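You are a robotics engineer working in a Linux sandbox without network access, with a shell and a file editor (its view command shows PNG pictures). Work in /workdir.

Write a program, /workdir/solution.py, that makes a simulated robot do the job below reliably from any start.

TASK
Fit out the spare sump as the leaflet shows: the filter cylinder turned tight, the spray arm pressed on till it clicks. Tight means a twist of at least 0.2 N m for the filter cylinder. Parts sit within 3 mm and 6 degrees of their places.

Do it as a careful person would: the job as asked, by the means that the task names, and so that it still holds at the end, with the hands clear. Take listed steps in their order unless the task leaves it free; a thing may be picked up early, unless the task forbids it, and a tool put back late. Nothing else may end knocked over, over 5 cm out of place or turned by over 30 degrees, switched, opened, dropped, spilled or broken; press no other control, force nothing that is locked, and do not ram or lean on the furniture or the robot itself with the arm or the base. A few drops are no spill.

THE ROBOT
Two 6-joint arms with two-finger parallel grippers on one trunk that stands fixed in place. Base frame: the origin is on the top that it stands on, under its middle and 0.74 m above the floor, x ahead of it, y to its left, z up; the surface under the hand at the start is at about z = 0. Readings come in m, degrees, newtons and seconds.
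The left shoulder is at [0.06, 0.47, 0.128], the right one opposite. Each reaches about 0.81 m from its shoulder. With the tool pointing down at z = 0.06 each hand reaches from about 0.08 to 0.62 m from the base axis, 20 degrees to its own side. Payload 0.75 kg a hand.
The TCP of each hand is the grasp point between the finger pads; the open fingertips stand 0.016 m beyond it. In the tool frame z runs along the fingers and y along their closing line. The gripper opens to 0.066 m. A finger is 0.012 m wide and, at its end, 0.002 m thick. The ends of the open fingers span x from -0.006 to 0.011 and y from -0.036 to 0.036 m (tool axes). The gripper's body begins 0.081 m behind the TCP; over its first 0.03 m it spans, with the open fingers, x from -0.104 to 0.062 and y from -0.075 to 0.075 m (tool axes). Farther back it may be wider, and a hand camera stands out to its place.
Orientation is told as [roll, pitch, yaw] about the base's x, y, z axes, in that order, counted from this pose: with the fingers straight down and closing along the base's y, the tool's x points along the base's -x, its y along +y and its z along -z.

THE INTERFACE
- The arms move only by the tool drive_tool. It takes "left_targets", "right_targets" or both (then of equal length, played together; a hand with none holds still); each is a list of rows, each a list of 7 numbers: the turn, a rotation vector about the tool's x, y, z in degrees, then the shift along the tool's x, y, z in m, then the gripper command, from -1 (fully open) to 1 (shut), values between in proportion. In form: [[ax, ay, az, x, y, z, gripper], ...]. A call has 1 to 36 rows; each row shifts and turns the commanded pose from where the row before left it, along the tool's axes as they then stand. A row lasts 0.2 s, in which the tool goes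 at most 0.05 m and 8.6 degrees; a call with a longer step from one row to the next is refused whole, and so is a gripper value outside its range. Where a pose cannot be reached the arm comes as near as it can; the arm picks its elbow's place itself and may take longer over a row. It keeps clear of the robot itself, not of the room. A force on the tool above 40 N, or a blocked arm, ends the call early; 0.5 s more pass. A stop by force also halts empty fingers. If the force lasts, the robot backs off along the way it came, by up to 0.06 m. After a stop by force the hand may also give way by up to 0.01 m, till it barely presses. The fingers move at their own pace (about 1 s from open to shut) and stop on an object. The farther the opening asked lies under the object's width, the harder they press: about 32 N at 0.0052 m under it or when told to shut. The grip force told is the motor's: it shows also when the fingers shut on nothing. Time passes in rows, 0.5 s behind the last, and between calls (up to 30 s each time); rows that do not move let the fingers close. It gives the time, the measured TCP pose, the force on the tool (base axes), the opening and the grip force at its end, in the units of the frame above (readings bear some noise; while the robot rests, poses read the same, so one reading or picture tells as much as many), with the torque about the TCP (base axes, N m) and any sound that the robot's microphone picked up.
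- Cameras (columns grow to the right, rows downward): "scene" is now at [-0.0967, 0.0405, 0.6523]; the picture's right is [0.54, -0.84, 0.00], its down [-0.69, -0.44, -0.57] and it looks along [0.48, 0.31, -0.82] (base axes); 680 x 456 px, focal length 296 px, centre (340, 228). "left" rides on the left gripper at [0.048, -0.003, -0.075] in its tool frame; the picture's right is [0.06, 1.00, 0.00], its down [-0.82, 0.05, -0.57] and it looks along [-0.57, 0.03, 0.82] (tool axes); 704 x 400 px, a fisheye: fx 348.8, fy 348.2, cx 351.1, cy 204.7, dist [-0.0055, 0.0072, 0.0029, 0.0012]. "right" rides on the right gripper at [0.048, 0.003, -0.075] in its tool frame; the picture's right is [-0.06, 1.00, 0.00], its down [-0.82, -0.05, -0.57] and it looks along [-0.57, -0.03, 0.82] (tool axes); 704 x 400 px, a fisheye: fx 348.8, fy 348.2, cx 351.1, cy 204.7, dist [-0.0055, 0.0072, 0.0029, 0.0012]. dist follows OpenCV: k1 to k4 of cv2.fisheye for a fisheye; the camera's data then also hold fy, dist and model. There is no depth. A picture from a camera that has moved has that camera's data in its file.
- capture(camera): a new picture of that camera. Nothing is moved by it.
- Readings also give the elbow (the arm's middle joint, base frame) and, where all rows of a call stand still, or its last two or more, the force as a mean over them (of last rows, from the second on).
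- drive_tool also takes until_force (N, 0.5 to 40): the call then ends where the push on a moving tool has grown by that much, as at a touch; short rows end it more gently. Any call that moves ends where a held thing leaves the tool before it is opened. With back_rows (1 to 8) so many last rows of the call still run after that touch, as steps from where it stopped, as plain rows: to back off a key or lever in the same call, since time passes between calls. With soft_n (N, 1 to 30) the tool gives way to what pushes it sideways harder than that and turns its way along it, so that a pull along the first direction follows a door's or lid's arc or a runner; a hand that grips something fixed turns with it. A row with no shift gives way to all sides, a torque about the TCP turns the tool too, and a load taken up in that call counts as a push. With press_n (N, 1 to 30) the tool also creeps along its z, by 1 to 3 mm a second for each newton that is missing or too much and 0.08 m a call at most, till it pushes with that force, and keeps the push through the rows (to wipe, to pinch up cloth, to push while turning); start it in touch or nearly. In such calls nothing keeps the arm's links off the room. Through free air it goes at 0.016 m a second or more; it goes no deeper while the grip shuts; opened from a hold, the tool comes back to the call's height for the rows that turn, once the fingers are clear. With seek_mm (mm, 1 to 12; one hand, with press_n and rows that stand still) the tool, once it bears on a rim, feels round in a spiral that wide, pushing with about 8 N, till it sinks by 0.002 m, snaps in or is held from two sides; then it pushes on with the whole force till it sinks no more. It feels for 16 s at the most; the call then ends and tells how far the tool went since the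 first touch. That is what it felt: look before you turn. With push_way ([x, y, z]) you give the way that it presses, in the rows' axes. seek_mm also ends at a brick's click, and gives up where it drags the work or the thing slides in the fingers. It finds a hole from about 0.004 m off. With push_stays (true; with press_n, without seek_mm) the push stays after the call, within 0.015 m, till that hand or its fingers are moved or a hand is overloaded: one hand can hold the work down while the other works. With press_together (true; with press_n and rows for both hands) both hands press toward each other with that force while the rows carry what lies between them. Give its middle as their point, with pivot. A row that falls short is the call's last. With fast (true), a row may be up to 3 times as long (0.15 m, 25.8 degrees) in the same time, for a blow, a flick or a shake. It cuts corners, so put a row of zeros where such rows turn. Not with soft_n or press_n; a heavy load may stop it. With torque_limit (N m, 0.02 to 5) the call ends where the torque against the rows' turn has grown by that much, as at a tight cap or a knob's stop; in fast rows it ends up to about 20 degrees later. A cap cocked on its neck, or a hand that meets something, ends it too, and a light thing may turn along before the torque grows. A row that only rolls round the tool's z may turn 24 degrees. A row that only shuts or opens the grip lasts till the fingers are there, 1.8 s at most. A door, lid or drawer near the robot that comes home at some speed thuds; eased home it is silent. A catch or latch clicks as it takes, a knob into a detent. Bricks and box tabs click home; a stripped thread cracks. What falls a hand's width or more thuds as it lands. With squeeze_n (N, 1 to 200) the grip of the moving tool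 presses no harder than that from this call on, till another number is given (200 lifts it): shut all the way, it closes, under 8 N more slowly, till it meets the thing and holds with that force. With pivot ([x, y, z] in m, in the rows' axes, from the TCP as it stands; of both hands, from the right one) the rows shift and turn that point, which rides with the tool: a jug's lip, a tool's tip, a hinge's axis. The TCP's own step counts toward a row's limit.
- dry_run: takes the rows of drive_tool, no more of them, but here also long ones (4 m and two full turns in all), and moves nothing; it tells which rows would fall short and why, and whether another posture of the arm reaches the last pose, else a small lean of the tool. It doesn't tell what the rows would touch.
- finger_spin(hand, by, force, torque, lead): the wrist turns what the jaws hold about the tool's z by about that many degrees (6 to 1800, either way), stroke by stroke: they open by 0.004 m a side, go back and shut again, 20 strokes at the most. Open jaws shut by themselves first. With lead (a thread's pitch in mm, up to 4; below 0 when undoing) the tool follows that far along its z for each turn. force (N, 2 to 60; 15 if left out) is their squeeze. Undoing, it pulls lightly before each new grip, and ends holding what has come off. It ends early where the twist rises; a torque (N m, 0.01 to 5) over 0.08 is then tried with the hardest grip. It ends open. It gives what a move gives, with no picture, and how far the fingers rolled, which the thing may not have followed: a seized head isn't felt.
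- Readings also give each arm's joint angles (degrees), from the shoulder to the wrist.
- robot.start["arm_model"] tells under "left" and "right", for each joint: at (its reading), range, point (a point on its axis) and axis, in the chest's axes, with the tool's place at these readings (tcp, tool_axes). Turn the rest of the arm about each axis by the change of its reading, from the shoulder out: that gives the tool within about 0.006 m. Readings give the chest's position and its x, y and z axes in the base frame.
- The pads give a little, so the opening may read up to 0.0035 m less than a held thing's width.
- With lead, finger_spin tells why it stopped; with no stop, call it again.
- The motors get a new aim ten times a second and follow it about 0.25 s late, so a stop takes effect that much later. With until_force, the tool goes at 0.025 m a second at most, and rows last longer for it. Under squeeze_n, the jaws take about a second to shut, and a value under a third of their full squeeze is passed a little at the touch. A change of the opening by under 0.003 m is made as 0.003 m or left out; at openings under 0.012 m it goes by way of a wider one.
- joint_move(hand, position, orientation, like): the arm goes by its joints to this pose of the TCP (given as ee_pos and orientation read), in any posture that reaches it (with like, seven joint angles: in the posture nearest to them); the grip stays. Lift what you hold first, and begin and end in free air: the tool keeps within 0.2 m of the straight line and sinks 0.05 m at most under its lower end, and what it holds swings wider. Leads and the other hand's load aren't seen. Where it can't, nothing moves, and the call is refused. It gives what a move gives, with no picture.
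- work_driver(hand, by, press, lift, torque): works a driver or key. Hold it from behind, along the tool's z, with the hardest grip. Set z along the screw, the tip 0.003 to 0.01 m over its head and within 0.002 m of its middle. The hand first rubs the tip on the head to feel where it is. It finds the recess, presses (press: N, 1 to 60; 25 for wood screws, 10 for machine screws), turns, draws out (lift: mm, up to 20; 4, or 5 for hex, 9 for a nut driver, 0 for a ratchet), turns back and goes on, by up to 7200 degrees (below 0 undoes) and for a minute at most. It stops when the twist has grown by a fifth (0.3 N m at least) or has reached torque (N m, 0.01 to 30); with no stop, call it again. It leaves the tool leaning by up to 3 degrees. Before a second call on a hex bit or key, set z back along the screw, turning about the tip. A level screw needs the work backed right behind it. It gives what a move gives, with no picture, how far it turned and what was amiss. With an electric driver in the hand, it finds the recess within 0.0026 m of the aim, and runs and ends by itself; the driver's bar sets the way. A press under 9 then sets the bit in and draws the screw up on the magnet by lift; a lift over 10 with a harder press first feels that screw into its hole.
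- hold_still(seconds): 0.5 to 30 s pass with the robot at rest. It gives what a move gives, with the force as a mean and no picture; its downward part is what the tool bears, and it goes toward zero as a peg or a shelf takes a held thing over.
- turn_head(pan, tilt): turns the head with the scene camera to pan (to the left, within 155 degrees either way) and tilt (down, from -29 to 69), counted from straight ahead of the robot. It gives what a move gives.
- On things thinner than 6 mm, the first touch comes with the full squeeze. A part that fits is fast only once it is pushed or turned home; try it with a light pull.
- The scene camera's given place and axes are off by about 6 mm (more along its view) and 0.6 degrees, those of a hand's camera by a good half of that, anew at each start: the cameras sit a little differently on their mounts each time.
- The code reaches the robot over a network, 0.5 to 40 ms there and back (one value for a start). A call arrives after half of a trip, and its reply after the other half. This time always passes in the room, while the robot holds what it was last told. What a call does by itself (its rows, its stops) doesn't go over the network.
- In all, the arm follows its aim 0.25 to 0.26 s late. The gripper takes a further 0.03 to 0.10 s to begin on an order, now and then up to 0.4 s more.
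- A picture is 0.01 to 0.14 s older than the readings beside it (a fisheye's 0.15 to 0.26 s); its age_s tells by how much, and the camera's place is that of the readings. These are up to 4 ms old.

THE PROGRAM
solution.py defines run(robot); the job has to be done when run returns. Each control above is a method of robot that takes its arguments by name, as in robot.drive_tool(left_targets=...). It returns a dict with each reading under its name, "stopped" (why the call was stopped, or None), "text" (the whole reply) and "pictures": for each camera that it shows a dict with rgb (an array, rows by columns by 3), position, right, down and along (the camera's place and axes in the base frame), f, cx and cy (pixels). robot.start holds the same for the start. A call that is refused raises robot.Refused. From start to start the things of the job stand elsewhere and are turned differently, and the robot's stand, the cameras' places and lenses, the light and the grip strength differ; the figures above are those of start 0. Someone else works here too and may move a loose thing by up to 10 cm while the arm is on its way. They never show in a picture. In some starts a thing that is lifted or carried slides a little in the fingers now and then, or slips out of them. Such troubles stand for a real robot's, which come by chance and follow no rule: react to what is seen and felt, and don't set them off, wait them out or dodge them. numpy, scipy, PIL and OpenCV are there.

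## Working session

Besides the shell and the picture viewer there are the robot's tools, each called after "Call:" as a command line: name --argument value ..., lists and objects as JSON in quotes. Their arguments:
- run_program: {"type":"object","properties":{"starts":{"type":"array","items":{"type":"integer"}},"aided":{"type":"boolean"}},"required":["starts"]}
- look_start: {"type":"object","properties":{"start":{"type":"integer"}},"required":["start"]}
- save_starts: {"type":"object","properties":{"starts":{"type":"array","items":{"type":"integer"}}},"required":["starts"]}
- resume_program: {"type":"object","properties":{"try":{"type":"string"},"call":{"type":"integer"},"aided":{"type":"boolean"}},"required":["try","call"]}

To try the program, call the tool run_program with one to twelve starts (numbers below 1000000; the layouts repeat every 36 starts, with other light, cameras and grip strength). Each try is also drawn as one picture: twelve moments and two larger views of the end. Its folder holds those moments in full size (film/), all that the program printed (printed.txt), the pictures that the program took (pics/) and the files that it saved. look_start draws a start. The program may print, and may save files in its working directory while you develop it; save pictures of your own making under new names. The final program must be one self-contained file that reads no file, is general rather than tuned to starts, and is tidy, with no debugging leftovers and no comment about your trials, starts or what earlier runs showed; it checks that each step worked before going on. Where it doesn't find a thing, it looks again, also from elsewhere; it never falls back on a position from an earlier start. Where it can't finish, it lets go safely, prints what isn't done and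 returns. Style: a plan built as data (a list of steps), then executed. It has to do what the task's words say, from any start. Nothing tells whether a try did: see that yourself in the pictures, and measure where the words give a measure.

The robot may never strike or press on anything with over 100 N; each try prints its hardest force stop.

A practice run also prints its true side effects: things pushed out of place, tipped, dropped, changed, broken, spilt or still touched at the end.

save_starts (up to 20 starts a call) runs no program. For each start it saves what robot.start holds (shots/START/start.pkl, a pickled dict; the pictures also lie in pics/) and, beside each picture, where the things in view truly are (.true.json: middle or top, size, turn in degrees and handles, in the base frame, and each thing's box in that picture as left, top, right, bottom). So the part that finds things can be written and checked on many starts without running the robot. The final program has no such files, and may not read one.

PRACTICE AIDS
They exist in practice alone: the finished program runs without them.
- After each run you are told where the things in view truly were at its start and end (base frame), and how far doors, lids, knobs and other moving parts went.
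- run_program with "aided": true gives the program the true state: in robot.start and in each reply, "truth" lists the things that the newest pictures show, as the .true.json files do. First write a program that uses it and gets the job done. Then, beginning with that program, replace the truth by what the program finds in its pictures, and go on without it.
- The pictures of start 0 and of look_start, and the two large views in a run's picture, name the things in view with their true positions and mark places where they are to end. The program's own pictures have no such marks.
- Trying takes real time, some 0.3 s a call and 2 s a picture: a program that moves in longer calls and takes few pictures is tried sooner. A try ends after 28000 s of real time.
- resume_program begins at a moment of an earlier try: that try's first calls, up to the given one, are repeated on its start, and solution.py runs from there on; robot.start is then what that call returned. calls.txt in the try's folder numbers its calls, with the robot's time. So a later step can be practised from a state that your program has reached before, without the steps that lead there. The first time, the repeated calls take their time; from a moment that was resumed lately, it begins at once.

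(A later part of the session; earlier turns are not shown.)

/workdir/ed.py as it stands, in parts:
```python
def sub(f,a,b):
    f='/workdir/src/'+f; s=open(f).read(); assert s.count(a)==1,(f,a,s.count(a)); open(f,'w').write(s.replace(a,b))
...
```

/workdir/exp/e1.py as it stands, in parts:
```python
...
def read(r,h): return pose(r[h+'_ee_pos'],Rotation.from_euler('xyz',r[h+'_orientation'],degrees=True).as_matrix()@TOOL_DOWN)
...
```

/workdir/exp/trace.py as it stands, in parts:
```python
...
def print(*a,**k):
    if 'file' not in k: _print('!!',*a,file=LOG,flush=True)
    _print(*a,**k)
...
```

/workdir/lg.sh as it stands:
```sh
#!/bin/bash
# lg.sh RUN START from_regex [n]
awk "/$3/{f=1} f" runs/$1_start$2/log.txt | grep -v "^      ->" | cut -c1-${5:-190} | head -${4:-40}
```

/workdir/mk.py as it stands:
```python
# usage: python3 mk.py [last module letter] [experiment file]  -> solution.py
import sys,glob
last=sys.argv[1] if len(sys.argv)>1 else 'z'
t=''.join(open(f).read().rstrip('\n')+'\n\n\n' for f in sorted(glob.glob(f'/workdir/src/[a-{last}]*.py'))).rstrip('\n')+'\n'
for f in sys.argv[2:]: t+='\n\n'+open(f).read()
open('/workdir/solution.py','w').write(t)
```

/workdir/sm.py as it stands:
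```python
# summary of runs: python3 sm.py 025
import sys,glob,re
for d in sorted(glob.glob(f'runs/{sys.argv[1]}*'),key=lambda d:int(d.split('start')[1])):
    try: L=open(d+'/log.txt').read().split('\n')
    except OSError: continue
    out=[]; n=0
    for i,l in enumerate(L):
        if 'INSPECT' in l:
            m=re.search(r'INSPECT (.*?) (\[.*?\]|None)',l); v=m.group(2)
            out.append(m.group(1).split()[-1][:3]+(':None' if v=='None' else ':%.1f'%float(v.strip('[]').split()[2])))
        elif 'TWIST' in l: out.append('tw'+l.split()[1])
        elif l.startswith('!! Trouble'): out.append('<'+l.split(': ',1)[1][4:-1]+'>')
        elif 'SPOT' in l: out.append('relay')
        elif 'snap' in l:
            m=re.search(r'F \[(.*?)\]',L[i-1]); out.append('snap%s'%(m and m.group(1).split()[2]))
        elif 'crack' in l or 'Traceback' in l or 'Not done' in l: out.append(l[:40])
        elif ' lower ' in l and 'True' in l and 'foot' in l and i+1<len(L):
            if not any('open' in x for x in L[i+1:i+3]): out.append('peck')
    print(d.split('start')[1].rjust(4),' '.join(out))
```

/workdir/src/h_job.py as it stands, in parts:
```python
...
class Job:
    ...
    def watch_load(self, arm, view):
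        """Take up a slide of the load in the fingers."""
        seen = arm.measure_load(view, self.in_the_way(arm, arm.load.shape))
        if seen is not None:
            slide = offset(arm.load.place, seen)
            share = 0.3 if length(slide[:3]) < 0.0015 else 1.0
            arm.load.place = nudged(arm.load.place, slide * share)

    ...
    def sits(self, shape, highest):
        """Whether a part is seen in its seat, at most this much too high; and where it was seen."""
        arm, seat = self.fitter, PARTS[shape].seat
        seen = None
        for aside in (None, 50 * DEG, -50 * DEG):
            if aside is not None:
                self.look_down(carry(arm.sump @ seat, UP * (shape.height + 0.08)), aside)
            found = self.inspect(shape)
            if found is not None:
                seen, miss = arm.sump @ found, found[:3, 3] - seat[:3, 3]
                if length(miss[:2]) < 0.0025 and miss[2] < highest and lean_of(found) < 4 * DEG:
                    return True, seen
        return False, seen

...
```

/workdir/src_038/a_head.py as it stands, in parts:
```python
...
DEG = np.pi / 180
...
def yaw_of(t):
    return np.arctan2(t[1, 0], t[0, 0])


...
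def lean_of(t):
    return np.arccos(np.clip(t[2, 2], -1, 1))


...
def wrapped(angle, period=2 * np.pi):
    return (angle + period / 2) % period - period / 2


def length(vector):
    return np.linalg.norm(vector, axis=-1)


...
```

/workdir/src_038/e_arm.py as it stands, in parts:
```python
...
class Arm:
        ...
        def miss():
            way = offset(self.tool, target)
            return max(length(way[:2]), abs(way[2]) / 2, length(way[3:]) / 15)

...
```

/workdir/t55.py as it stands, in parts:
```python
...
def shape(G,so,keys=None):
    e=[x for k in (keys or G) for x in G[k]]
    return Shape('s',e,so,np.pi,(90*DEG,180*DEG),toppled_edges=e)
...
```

```bash
cd /workdir && python3 sm.py 039 | cut -c1-260; ls runs/039_start403 | grep -v '^d0' | head -20
```

```text
 400 scr:72.5 cyl:26.3 twNone twNone tw28 tw0 cyl:23.2 bas:55.0 rin:116.2 arm:128.2 snap29.8 arm:126.8
 401 <flat filter screen isn't where it was> scr:72.2 cyl:26.4 twNone tw77 tw5 cyl:23.8 bas:55.3 rin:117.1 arm:128.1 snap24.9 arm:126.9
 402 relay <flat filter screen isn't where it was> scr:72.4 cyl:26.4 twNone tw91 tw1 cyl:23.5 bas:54.8 rin:116.5 arm:128.2 snap19.9 arm:127.1
 403 scr:73.5 cyl:26.3 twNone tw91 tw2 cyl:23.4 bas:55.1 rin:117.0 arm:128.0 snap27.9 arm:126.7
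 404 <flat filter screen slipped out of the fingers> scr:72.3 scr:72.9 relay <filter cylinder isn't where it was> cyl:26.0 twNone twNone twNone tw36 tw1 cyl:23.3 relay bas:55.7 relay rin:117.0 arm:128.7 snap26.7 arm:126.8
 405 <flat filter screen slipped out of the fingers> relay scr:73.5 cyl:26.2 twNone tw91 tw1 cyl:23.4 bas:55.2 rin:117.4 <spray arm slipped out of the fingers> arm:128.2 snap24.7 arm:126.8
 406 scr:74.1 cyl:26.7 twNone tw93 tw2 cyl:23.5 bas:55.1 rin:117.4 arm:128.0 snap30.8 arm:126.8
 407 <flat filter screen isn't where it was> relay scr:73.8 cyl:26.3 twNone twNone tw3 cyl:23.1 bas:55.1 <bearing ring slipped out of the fingers> peck rin:117.2 arm:128.5 snap26.4 arm:127.4
 408 scr:73.5 relay cyl:26.0 twNone tw91 tw2 cyl:23.4 bas:55.3 rin:116.9 arm:128.1 snap24.5 arm:127.0
 409 <flat filter screen isn't where it was> relay scr:74.6 cyl:26.4 twNone tw94 tw1 cyl:23.0 bas:55.1 peck rin:116.8 arm:128.3 snap18.4 arm:127.1
 410 <flat filter screen isn't where it was> relay scr:73.2 cyl:26.3 twNone tw96 tw6 cyl:23.3 bas:55.0 rin:116.8 arm:128.7 snap20.6 arm:127.3
 411 scr:73.6 relay cyl:26.4 twNone tw76 tw0 cyl:23.2 bas:55.4 rin:117.0 arm:128.2 snap18. arm:126.8
calls.txt
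film
film.png
fits.pkl
log.txt
pics
printed.txt
scene1.pkl
solution.py
```

```bash
cd /workdir && ./lg.sh 039 403 "set_in" 400 200 | tail -42; for r in 032 033 039; do for d in runs/${r}_*; do grep "INSPECT spray" $d/log.txt | sed 's/.*yaw//' | tr '\n' ' '; echo -n "| "; done; echo; done
```

```text
     arrived [ 2.9 -1.1  3.  -1.1 -0.5 -0.7] F [ 2.8 -3.   0. ]
    d52 #265 pray arm 0.74 n75 [-0.2  0.2 -0.6  0.4  0.1  3.2] 
    load slide [-0.2  0.1  0.6 -0.3 -0.4 -3.2] gap 0.0478
    d53 #265 sump 1.00 n40 [-0.5  0.1  0.2  0.   0.1 -0. ] 
    d54 #268 pray arm 0.73 n74 [-0.1  0.1 -0.4  0.3  0.1  2.3] 
    load slide [-0.1  0.1  0.4 -0.2 -0.3 -2.3] gap 0.0478
    d55 #268 sump 1.00 n40 [-0.5 -0.2  0.2 -0.   0.1 -0. ] 
   #269 settle(1) [ 0.5 -0.3  0.2  0.3  0.1  0.1]
   #274 lower 171>160 False 169:-1 166:2 164:1 161:0 159:0 F [ 0.3 -0.4  0.3] off [0.2 0.7] foot 140.2 
   #276 lower 159>139 True 156:3 153:8 F [-3.1  1.4  8. ] off [0.1 0.9] foot 134.2 
   #278 open 0.0605 0.0607 F [ 2.1 -1.7 -0.5] [0.02 0.01 0.03] [327.2 282.8 154.5] z[-1.8  5.3] yaw-71.7
    d56 #281 sump 1.00 n47 [-0.3 -0.   0.1 -0.   0.  -0. ] 
    d57 #281 pray arm 0.76 n93 [ 0.1  0.3 -0.   0.  -0.3  3.6] 
  INSPECT spray arm [-40.3   0.1 128. ] z[ 0.  -0.3] yaw-176.1
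== #281 58s press_home
  #281 route left n2 to [326. 282. 200.] worst 0.0
    #282 drive 2 [327.  281.3 201.9] z[0.4 0.1] yaw-74.5 F [ 2.4 -2.6  1.1] [0.03 0.02 0.06]
     arrived [ 1.3 -1.   1.9  0.1 -0.4  0.3] F [ 2.4 -2.6  1.1]
    #283 drive 3 [326.6 282.4 178.5] z[ 0.2 -0.2] yaw-74.9 F [-0.2 -0.9  1.2] [0.02 0.06 0.04]
    #284 drive 1 [326.1 282.7 177.3] z[ 0.1 -0.2] yaw-74.9 F [0.3 0.7 2. ] [-0.05 -0.03 -0.05]
   #284 settle(2) [ 0.4  0.3 -0.7 -0.2 -0.1 -0.2]
    #285 drive 2 [325.5 282.2 174.3] z[-0.2  0.1] yaw-74.3 F [0.2 0.  2.6] [ 0.02  0.02 -0.08]
    #286 drive 2 [325.6 282.  171. ] z[-0. -0.] yaw-75.0 F [ 0.6 -0.6  1.2] [0.08 0.04 0.02]
    #287 drive 2 [325.5 281.9 170.5] z[ 0.2 -0.2] yaw-75.0 F [ 1.  -0.8 10.2] [0.12 0.02 0.02]
   #287 lower 177>155 True 174:3 171:1 171:10 F [ 1.  -0.8 10.2] off [-0.2 -0.4]  
    #288 drive 3 [325.5 281.9 170.5] z[ 0.3 -0.2] yaw-75.0 F [-0.8  2.1 12.9] [0.12 0.13 0.03]
    #289 drive 3 [325.5 281.9 170.5] z[ 0.6 -0.4] yaw-75.0 F [-1.9  2.3 15.7] [0.13 0.15 0.03]
    #290 drive 3 [325.3 281.9 170.6] z[ 0.7 -0.5] yaw-75.1 F [-4.   3.4 18.9] [0.13 0.13 0.08]
    #291 drive 3 [325.3 282.  170.7] z[ 0.8 -0.6] yaw-75.1 F [-3.4  3.3 20.4] [0.16 0.17 0.  ]
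    #292 drive 3 [325.3 281.9 170.6] z[ 0.9 -0.6] yaw-75.1 F [-4.8  4.7 24.4] [ 0.17  0.18 -0.07]
    #293 drive 3 [325.2 282.  170.5] z[ 1.2 -0.7] yaw-75.1 F [-5.7  4.7 27.9] [0.17 0.2  0.  ]
  #294 None ['heard: snap']
    #294 drive 3 [325.  282.  169.3] z[ 1.3 -0.7] yaw-75.2 F [-6.3  6.3 29.4] [ 0.27  0.22 -0.01]
    #295 drive 7 [324.8 282.5 202.4] z[-0.2  0.4] yaw-75.0 F [ 0.2 -0.3 -2.9] [-0.01 -0.06  0.  ]
    #296 drive 3 [324.2 281.8 204. ] z[-0.2  0.1] yaw-75.2 F [ 0.2 -0.6 -1.1] [-0.02 -0.02 -0.03]
   #296 open 0.066 0.0655 F [ 0.2 -0.6 -1.1] [-0.02 -0.02 -0.03] [324.2 281.8 204. ] z[-0.2  0.1] yaw-75.2
    d58 #298 sump 1.00 n52 [-0.4  0.2  0.3  0.   0.  -0. ] 
    d59 #298 pray arm 0.72 n99 [ 0.2  0.4 -1.3  0.1 -0.2  3.5] 
  INSPECT spray arm [-40.4   0.2 126.7] z[ 0.1 -0.2] yaw-176.2
  #298 route left n26 to [260. 540. 300.] worst 0.0
     arrived [-0.9 -2.   0.2 -0.7 -1.   0.6] F [ 2.2 -0.1  3.4]
!! The sump is fitted out.
179.8 179.8 | 0.0 -0.1 | 0.4 0.6 | 1.2 1.3 | -0.9 -1.0 | 0.1 0.2 | -179.8 -179.8 | -179.9 -179.4 | 0.2 0.2 | -0.0 0.4 | 179.6 179.9 | -179.5 -179.4 | 
0.2 0.4 | 179.8 179.8 | -179.8 -179.7 | -179.3 -179.4 | 179.1 178.7 | -0.1 -0.2 | -179.4 -179.2 | 179.8 179.8 | 178.5 178.2 | 179.8 179.8 | 179.9 179.7 | -0.1 -0.5 | 
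-0.2 0.1 | 179.4 179.4 | -179.7 -179.6 | -176.1 -176.2 | 178.6 178.0 | 179.9 -179.7 | 177.9 177.9 | -179.7 -179.5 | -2.5 -2.5 | 0.9 1.1 | 1.8 1.9 | -1.9 -1.7 | 
```

View /workdir/runs/039_start403/film.png

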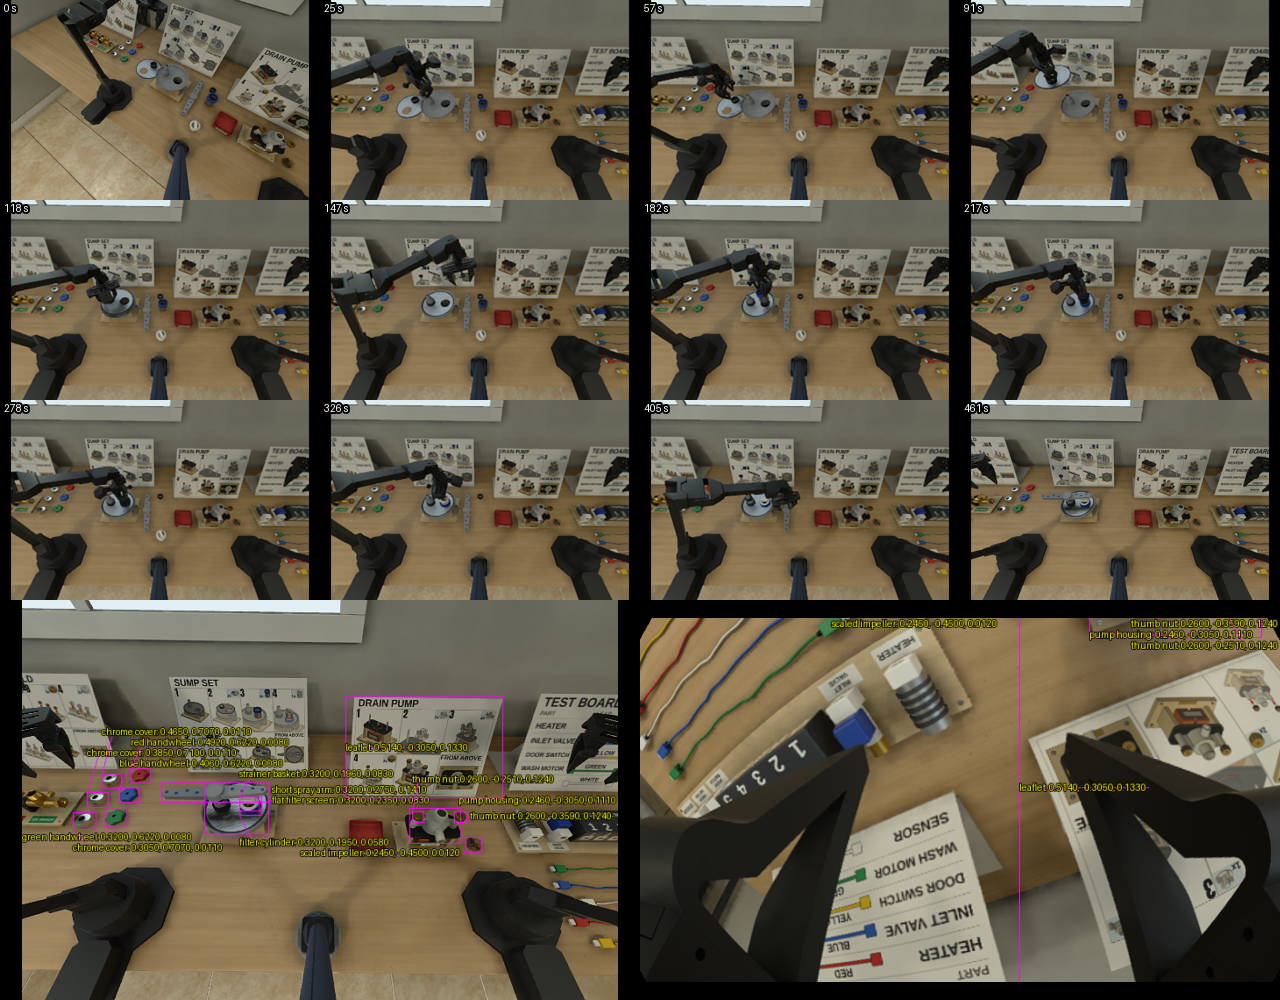

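```bash
cd /workdir && for s in 403 408 406; do echo == $s; awk '/fit spray/{f=1} f' runs/039_start$s/log.txt | grep -E "HOLD|pray arm|slide|open|->" | cut -c1-150 | head -24; done
```

```text
== 403
== #247 54s fit spray arm
 #247 HOLD spray arm left direct=True w0.0483 z0.012 yaw22 tilt6 cost0.4 at [317.9  80.4   0. ] z[0. 0.] yaw2.0
    d48 #250 pray arm 0.94 n115 [-0.3  0.1 -0.7 -0.1  0.2  0.4] 
      -> [319.9  78.3  -0.6] z[0.2 0.1] yaw2.4 slack [ 0.3  0.8 -0.5 -3.1 -0.5  0.1]
== #250 56s take spray arm
    d49 #253 pray arm 0.89 n113 [-0.4 -0.4 -1.  -0.1  0.3 -0.1] 
      -> [319.5  78.   -1. ] z[0.2 0.1] yaw2.3 slack [ 0.4  0.8 -0.5 -3.1 -0.5  0.1]
    d50 #256 pray arm 0.85 n102 [-0.2 -0.2 -1.1 -0.3  0.3 -0. ] 
      -> [319.3  77.9  -1. ] z[0.3 0.2] yaw2.2 slack [ 0.4  0.8 -0.4 -3.1 -0.5  0.1]
   #259 open 0.0 0.0485 F [-0.4 -1.5  4. ] [0.07 0.09 0.07] [321.9  79.1  18.2] z[5.2 2.4] yaw-157.8
    d51 #261 pray arm 0.80 n80 [-0.5 -0.2  0.4 -0.1  0.2  0.2] 
      -> [318.8  77.6  -0.7] z[0.4 0.4] yaw2.4 slack [ 0.4  0.8 -0.4 -3.2 -0.5  0.1]
    d52 #265 pray arm 0.74 n75 [-0.2  0.2 -0.6  0.4  0.1  3.2] 
    load slide [-0.2  0.1  0.6 -0.3 -0.4 -3.2] gap 0.0478
      -> [326.2 239.    0.2] z[ 0.1 -0. ] yaw-90.1 slack [ 0.4  0.8 -0.4 -3.2 -0.5  0.1]
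    d54 #268 pray arm 0.73 n74 [-0.1  0.1 -0.4  0.3  0.1  2.3] 
    load slide [-0.1  0.1  0.4 -0.2 -0.3 -2.3] gap 0.0478
      -> [326.2 238.7   0.2] z[0. 0.] yaw-90.0 slack [ 0.4  0.8 -0.4 -3.2 -0.5  0.1]
   #278 open 0.0605 0.0607 F [ 2.1 -1.7 -0.5] [0.02 0.01 0.03] [327.2 282.8 154.5] z[-1.8  5.3] yaw-71.7
      -> [326.4 238.9   0.1] z[0. 0.] yaw-90.0 slack [ 0.4  0.8 -0.4 -3.2 -0.5  0.1]
    d57 #281 pray arm 0.76 n93 [ 0.1  0.3 -0.   0.  -0.3  3.6] 
  INSPECT spray arm [-40.3   0.1 128. ] z[ 0.  -0.3] yaw-176.1
   #296 open 0.066 0.0655 F [ 0.2 -0.6 -1.1] [-0.02 -0.02 -0.03] [324.2 281.8 204. ] z[-0.2  0.1] yaw-75.2
      -> [326.3 239.2   0.2] z[ 0. -0.] yaw-90.0 slack [ 0.4  0.8 -0.4 -3.2 -0.5  0.1]
== 408
== #267 57s fit spray arm
 #267 HOLD spray arm left direct=True w0.0483 z0.012 yaw161 tilt6 cost0.3 at [334.   73.7   0. ] z[0. 0.] yaw1.0
    d53 #271 pray arm 0.97 n115 [-0.3  0.5 -0.6  0.1 -0.1  0.3] 
      -> [335.9  74.2  -0.6] z[-0.1 -0.1] yaw1.2 slack [ 0.3  0.1  0.1 -1.3 -0.3 -0.1]
== #271 60s take spray arm
    d54 #274 pray arm 0.93 n113 [-0.   0.3 -1.   0.  -0.1 -0. ] 
      -> [335.8  74.6  -0.9] z[-0.1 -0. ] yaw1.2 slack [ 0.3  0.1  0.1 -1.3 -0.3 -0.2]
    d55 #277 pray arm 0.88 n104 [ 0.1 -0.2 -0.7 -0.  -0.1 -0. ] 
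      -> [335.8  74.4  -0.6] z[-0.1  0. ] yaw1.2 slack [ 0.3  0.   0.1 -1.3 -0.3 -0.2]
   #286 open 0.0 0.0484 F [ 0.  -0.9 -0.3] [ 0.   -0.04 -0.04] [333.1  74.6  18.7] z[-5.4  2.1] yaw-18.9
    d56 #288 pray arm 0.78 n80 [ 1.  -0.   0.   0.2  0.2  0. ] 
      -> [334.7  73.3  -0.6] z[ 0.1 -0.2] yaw1.2 slack [ 0.3  0.   0.1 -1.3 -0.3 -0.2]
    d57 #293 pray arm 0.77 n76 [-0.1 -0.1 -0.2  0.1  0.  -3.9] 
    load slide [ 0.1  0.   0.2  0.3 -0.1  3.9] gap 0.0477
      -> [321.4 236.6   0. ] z[-0.   0.1] yaw-89.8 slack [ 0.3  0.   0.1 -1.3 -0.3 -0.2]
    d59 #296 pray arm 0.74 n72 [-0.1 -0.  -0.1  0.1  0.  -2.8] 
    load slide [ 0.   0.1  0.1  0.2 -0.1  2.8] gap 0.0477
      -> [321.3 236.6  -0.1] z[-0.   0.1] yaw-89.8 slack [ 0.3  0.   0.1 -1.3 -0.3 -0.2]
   #308 open 0.060399999999999995 0.0607 F [ 0.3 -0.2 -1.2] [-0.03 -0.05 -0.09] [321.1 279.2 148.2] z[1.6 5.6] yaw-108.0
      -> [321.6 236.5   0.1] z[-0.1  0.1] yaw-89.8 slack [ 0.3  0.   0.1 -1.3 -0.3 -0.2]
    d62 #311 pray arm 0.79 n101 [-0.3  0.1  0.1  0.1 -0.1 -2.1] 
  INSPECT spray arm [-40.1  -0.3 128.1] z[ 0.1 -0.1] yaw-2.5
   #326 open 0.066 0.0655 F [-0.4 -0.6 -1.1] [-0.05 -0.03  0.  ] [322.4 280.9 206.9] z[-0.3  0.1] yaw-105.2
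      -> [321.5 236.4   0. ] z[-0.   0.1] yaw-89.8 slack [ 0.3  0.   0.1 -1.3 -0.3 -0.2]
== 406
== #239 58s fit spray arm
 #239 HOLD spray arm right direct=True w0.0483 z0.012 yaw130 tilt-0 cost0.0 at [ 113.8 -197.9    0. ] z[0. 0.] yaw150.0
    d49 #243 pray arm 0.96 n114 [-0.1  0.5 -1.4 -0.2 -0.4  0.4] 
      -> [ 113.8 -201.4   -1.2] z[-0.4  0.2] yaw150.4 slack [ 0.5 -0.   0.1 -0.1 -1.6 -1. ]
== #243 60s take spray arm
    d50 #246 pray arm 0.93 n116 [-1.4  1.7 -1.9 -0.3 -0.3 -0.1] 
      -> [ 114.1 -200.9   -1.8] z[-0.2  0.2] yaw150.3 slack [ 0.4  0.   0.  -0.1 -1.5 -1. ]
    d51 #249 pray arm 0.90 n107 [-0.2  0.9 -1.5 -0.3 -0.3  0.1] 
      -> [ 113.9 -201.1   -1.5] z[-0.3  0.3] yaw150.4 slack [ 0.4  0.  -0.  -0.1 -1.5 -1.1]
   #252 open 0.0 0.0483 F [-1.3 -1.   3.5] [ 0.17 -0.08 -0.03] [ 112.3 -198.8   18.3] z[ 0.  -0.1] yaw-49.7
    d52 #254 pray arm 0.85 n87 [ 0.4 -0.   0.2 -0.1  0.   0.1] 
      -> [ 114.3 -201.1   -1.2] z[-0.2  0.4] yaw150.4 slack [ 0.4  0.  -0.  -0.1 -1.5 -1.1]
    d53 #258 pray arm 0.72 n72 [ 0.2  0.6 -1.  -0.  -0.1 -4.1] 
    load slide [-0.6 -0.1  1.   0.1 -0.1  4.1] gap 0.0476
      -> [ 322.3 -113.9    0.1] z[-0.   0.1] yaw-90.1 slack [ 0.4  0.   0.  -0.1 -1.5 -1.1]
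    d55 #261 pray arm 0.72 n71 [ 0.2  0.4 -0.7  0.  -0.1 -2.9] 
    load slide [-0.4 -0.   0.7  0.1 -0.   2.9] gap 0.0476
      -> [ 322.5 -113.6   -0.1] z[-0.  0.] yaw-90.1 slack [ 0.4  0.   0.  -0.1 -1.5 -1.1]
   #280 open 0.060300000000000006 0.0605 F [1.2 1.8 1.2] [ 0.    0.   -0.02] [322.4 -70.7 148.6] z[0.2 0.4] yaw-108.2
      -> [ 322.5 -114.    -0.1] z[-0.   0.1] yaw-90.1 slack [ 0.4  0.   0.  -0.1 -1.5 -1.1]
    d58 #283 pray arm 0.73 n96 [-0.4  0.5  0.  -0.1 -0.2 -2.1] 
  INSPECT spray arm [-40.5  -0.4 128. ] z[-0.1 -0.2] yaw177.9
   #304 open 0.066 0.0661 F [1.  2.  1.5] [-0.07  0.   -0.02] [322.9 -69.7 188.6] z[-0.3 -0.1] yaw-105.0
      -> [ 322.5 -113.8   -0.1] z[-0.   0.1] yaw-90.1 slack [ 0.4  0.   0.  -0.1 -1.5 -1.1]
```

```bash
cd /workdir && python3 - <<'E' | cut -c1-200
import glob,re,numpy as np,collections
D=collections.defaultdict(list)
for f in glob.glob('runs/03[239]_*/log.txt'):
    L=open(f).read().split('\n')
    for i,l in enumerate(L):
        m=re.match(r'\s+load slide \[(.*?)\]',l)
        if m:
            n=re.match(r'\s+d\d+ #\d+ (.{8})',L[i-1]) ; D[n.group(1) if n else '?'].append([float(x) for x in m.group(1).split()])
for k,v in D.items():
    v=abs(np.array(v)); small=np.linalg.norm(v[:,:3],axis=1)<1.5
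    print(k,len(v),'small',small.sum())
    for j,n in ((3,'rx'),(4,'ry'),(5,'rz')): print('   ',n,np.percentile(v[small,j],[50,75,90,97,100]).round(1))
E
```

```text
r screen 125 small 115
    rx [0.1 0.1 0.2 0.2 0.3]
    ry [0.1 0.2 0.3 0.7 2. ]
    rz [0.1 0.2 0.5 0.7 0.9]
cylinder 78 small 72
    rx [0.1 0.1 0.2 0.3 0.4]
    ry [0.1 0.1 0.3 0.8 1.3]
    rz [0.  0.  0.1 0.3 0.5]
r basket 79 small 60
    rx [0.1 0.1 0.2 0.3 0.4]
    ry [0.2 0.4 0.7 1.1 1.6]
    rz [0.1 0.3 0.5 0.6 0.7]
ing ring 80 small 79
    rx [0.  0.1 0.1 0.2 0.2]
    ry [0.4 0.7 1.  1.5 2.1]
    rz [0.  0.  0.  0.1 0.1]
pray arm 72 small 68
    rx [0.1 0.1 0.3 0.3 0.4]
    ry [0.2 0.4 0.6 0.8 1.2]
    rz [0.1 1.3 2.8 3.6 4.1]
```

```bash
cd /workdir && for p in "flat filter" "strainer"; do cat runs/03[239]_*/log.txt | grep "INSPECT $p" | sed 's/.*yaw//' | tr '\n' ' '; echo; done; python3 - <<'E'
from ed import *
sub('h_job.py',"""            share = 0.3 if length(slide[:3]) < 0.0015 else 1.0
""","""            share = 0.3 if length(slide[:3]) < 0.0015 and abs(slide[5]) < DEG else 1.0
""")
sub('h_job.py',"""                if length(miss[:2]) < 0.0025 and miss[2] < highest and lean_of(found) < 4 * DEG:
                    return True, seen
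""","""                askew = abs(wrapped(yaw_of(found), shape.period)) if shape.period else 0.0
                straight = lean_of(found) < 4 * DEG and askew < 5.5 * DEG
                if straight and length(miss[:2]) < 0.0025 and miss[2] < highest:
                    return True, seen
""")
E
python3 mk.py z exp/trace.py
```

```text
1.2 0.6 1.0 1.6 -3.2 1.6 0.1 -0.2 -0.4   INSPECT flat filter screen None -0.4 -0.4 0.6 0.9 0.5 2.9 0.4 1.5 0.8 2.0 0.6 -1.4 -0.0 -0.4 1.7 -0.9 0.4 -1.9 1.1 7.1 -0.4 0.8 -0.6 0.7 0.8 -1.6 -0.5 1.0 
-179.9 -1.2 -0.7 0.2 -0.8 -1.4 -179.4 178.0 -179.6 -0.5 -179.7 179.5 0.3 -179.1 -179.6 0.0 -179.1 -1.3 179.8 -179.4 0.4 -1.7 -1.7 -179.3 -0.4 -179.1 179.9 0.6 179.6 0.9 179.4 179.9 179.2 -179.4 0.2 178.7 
```

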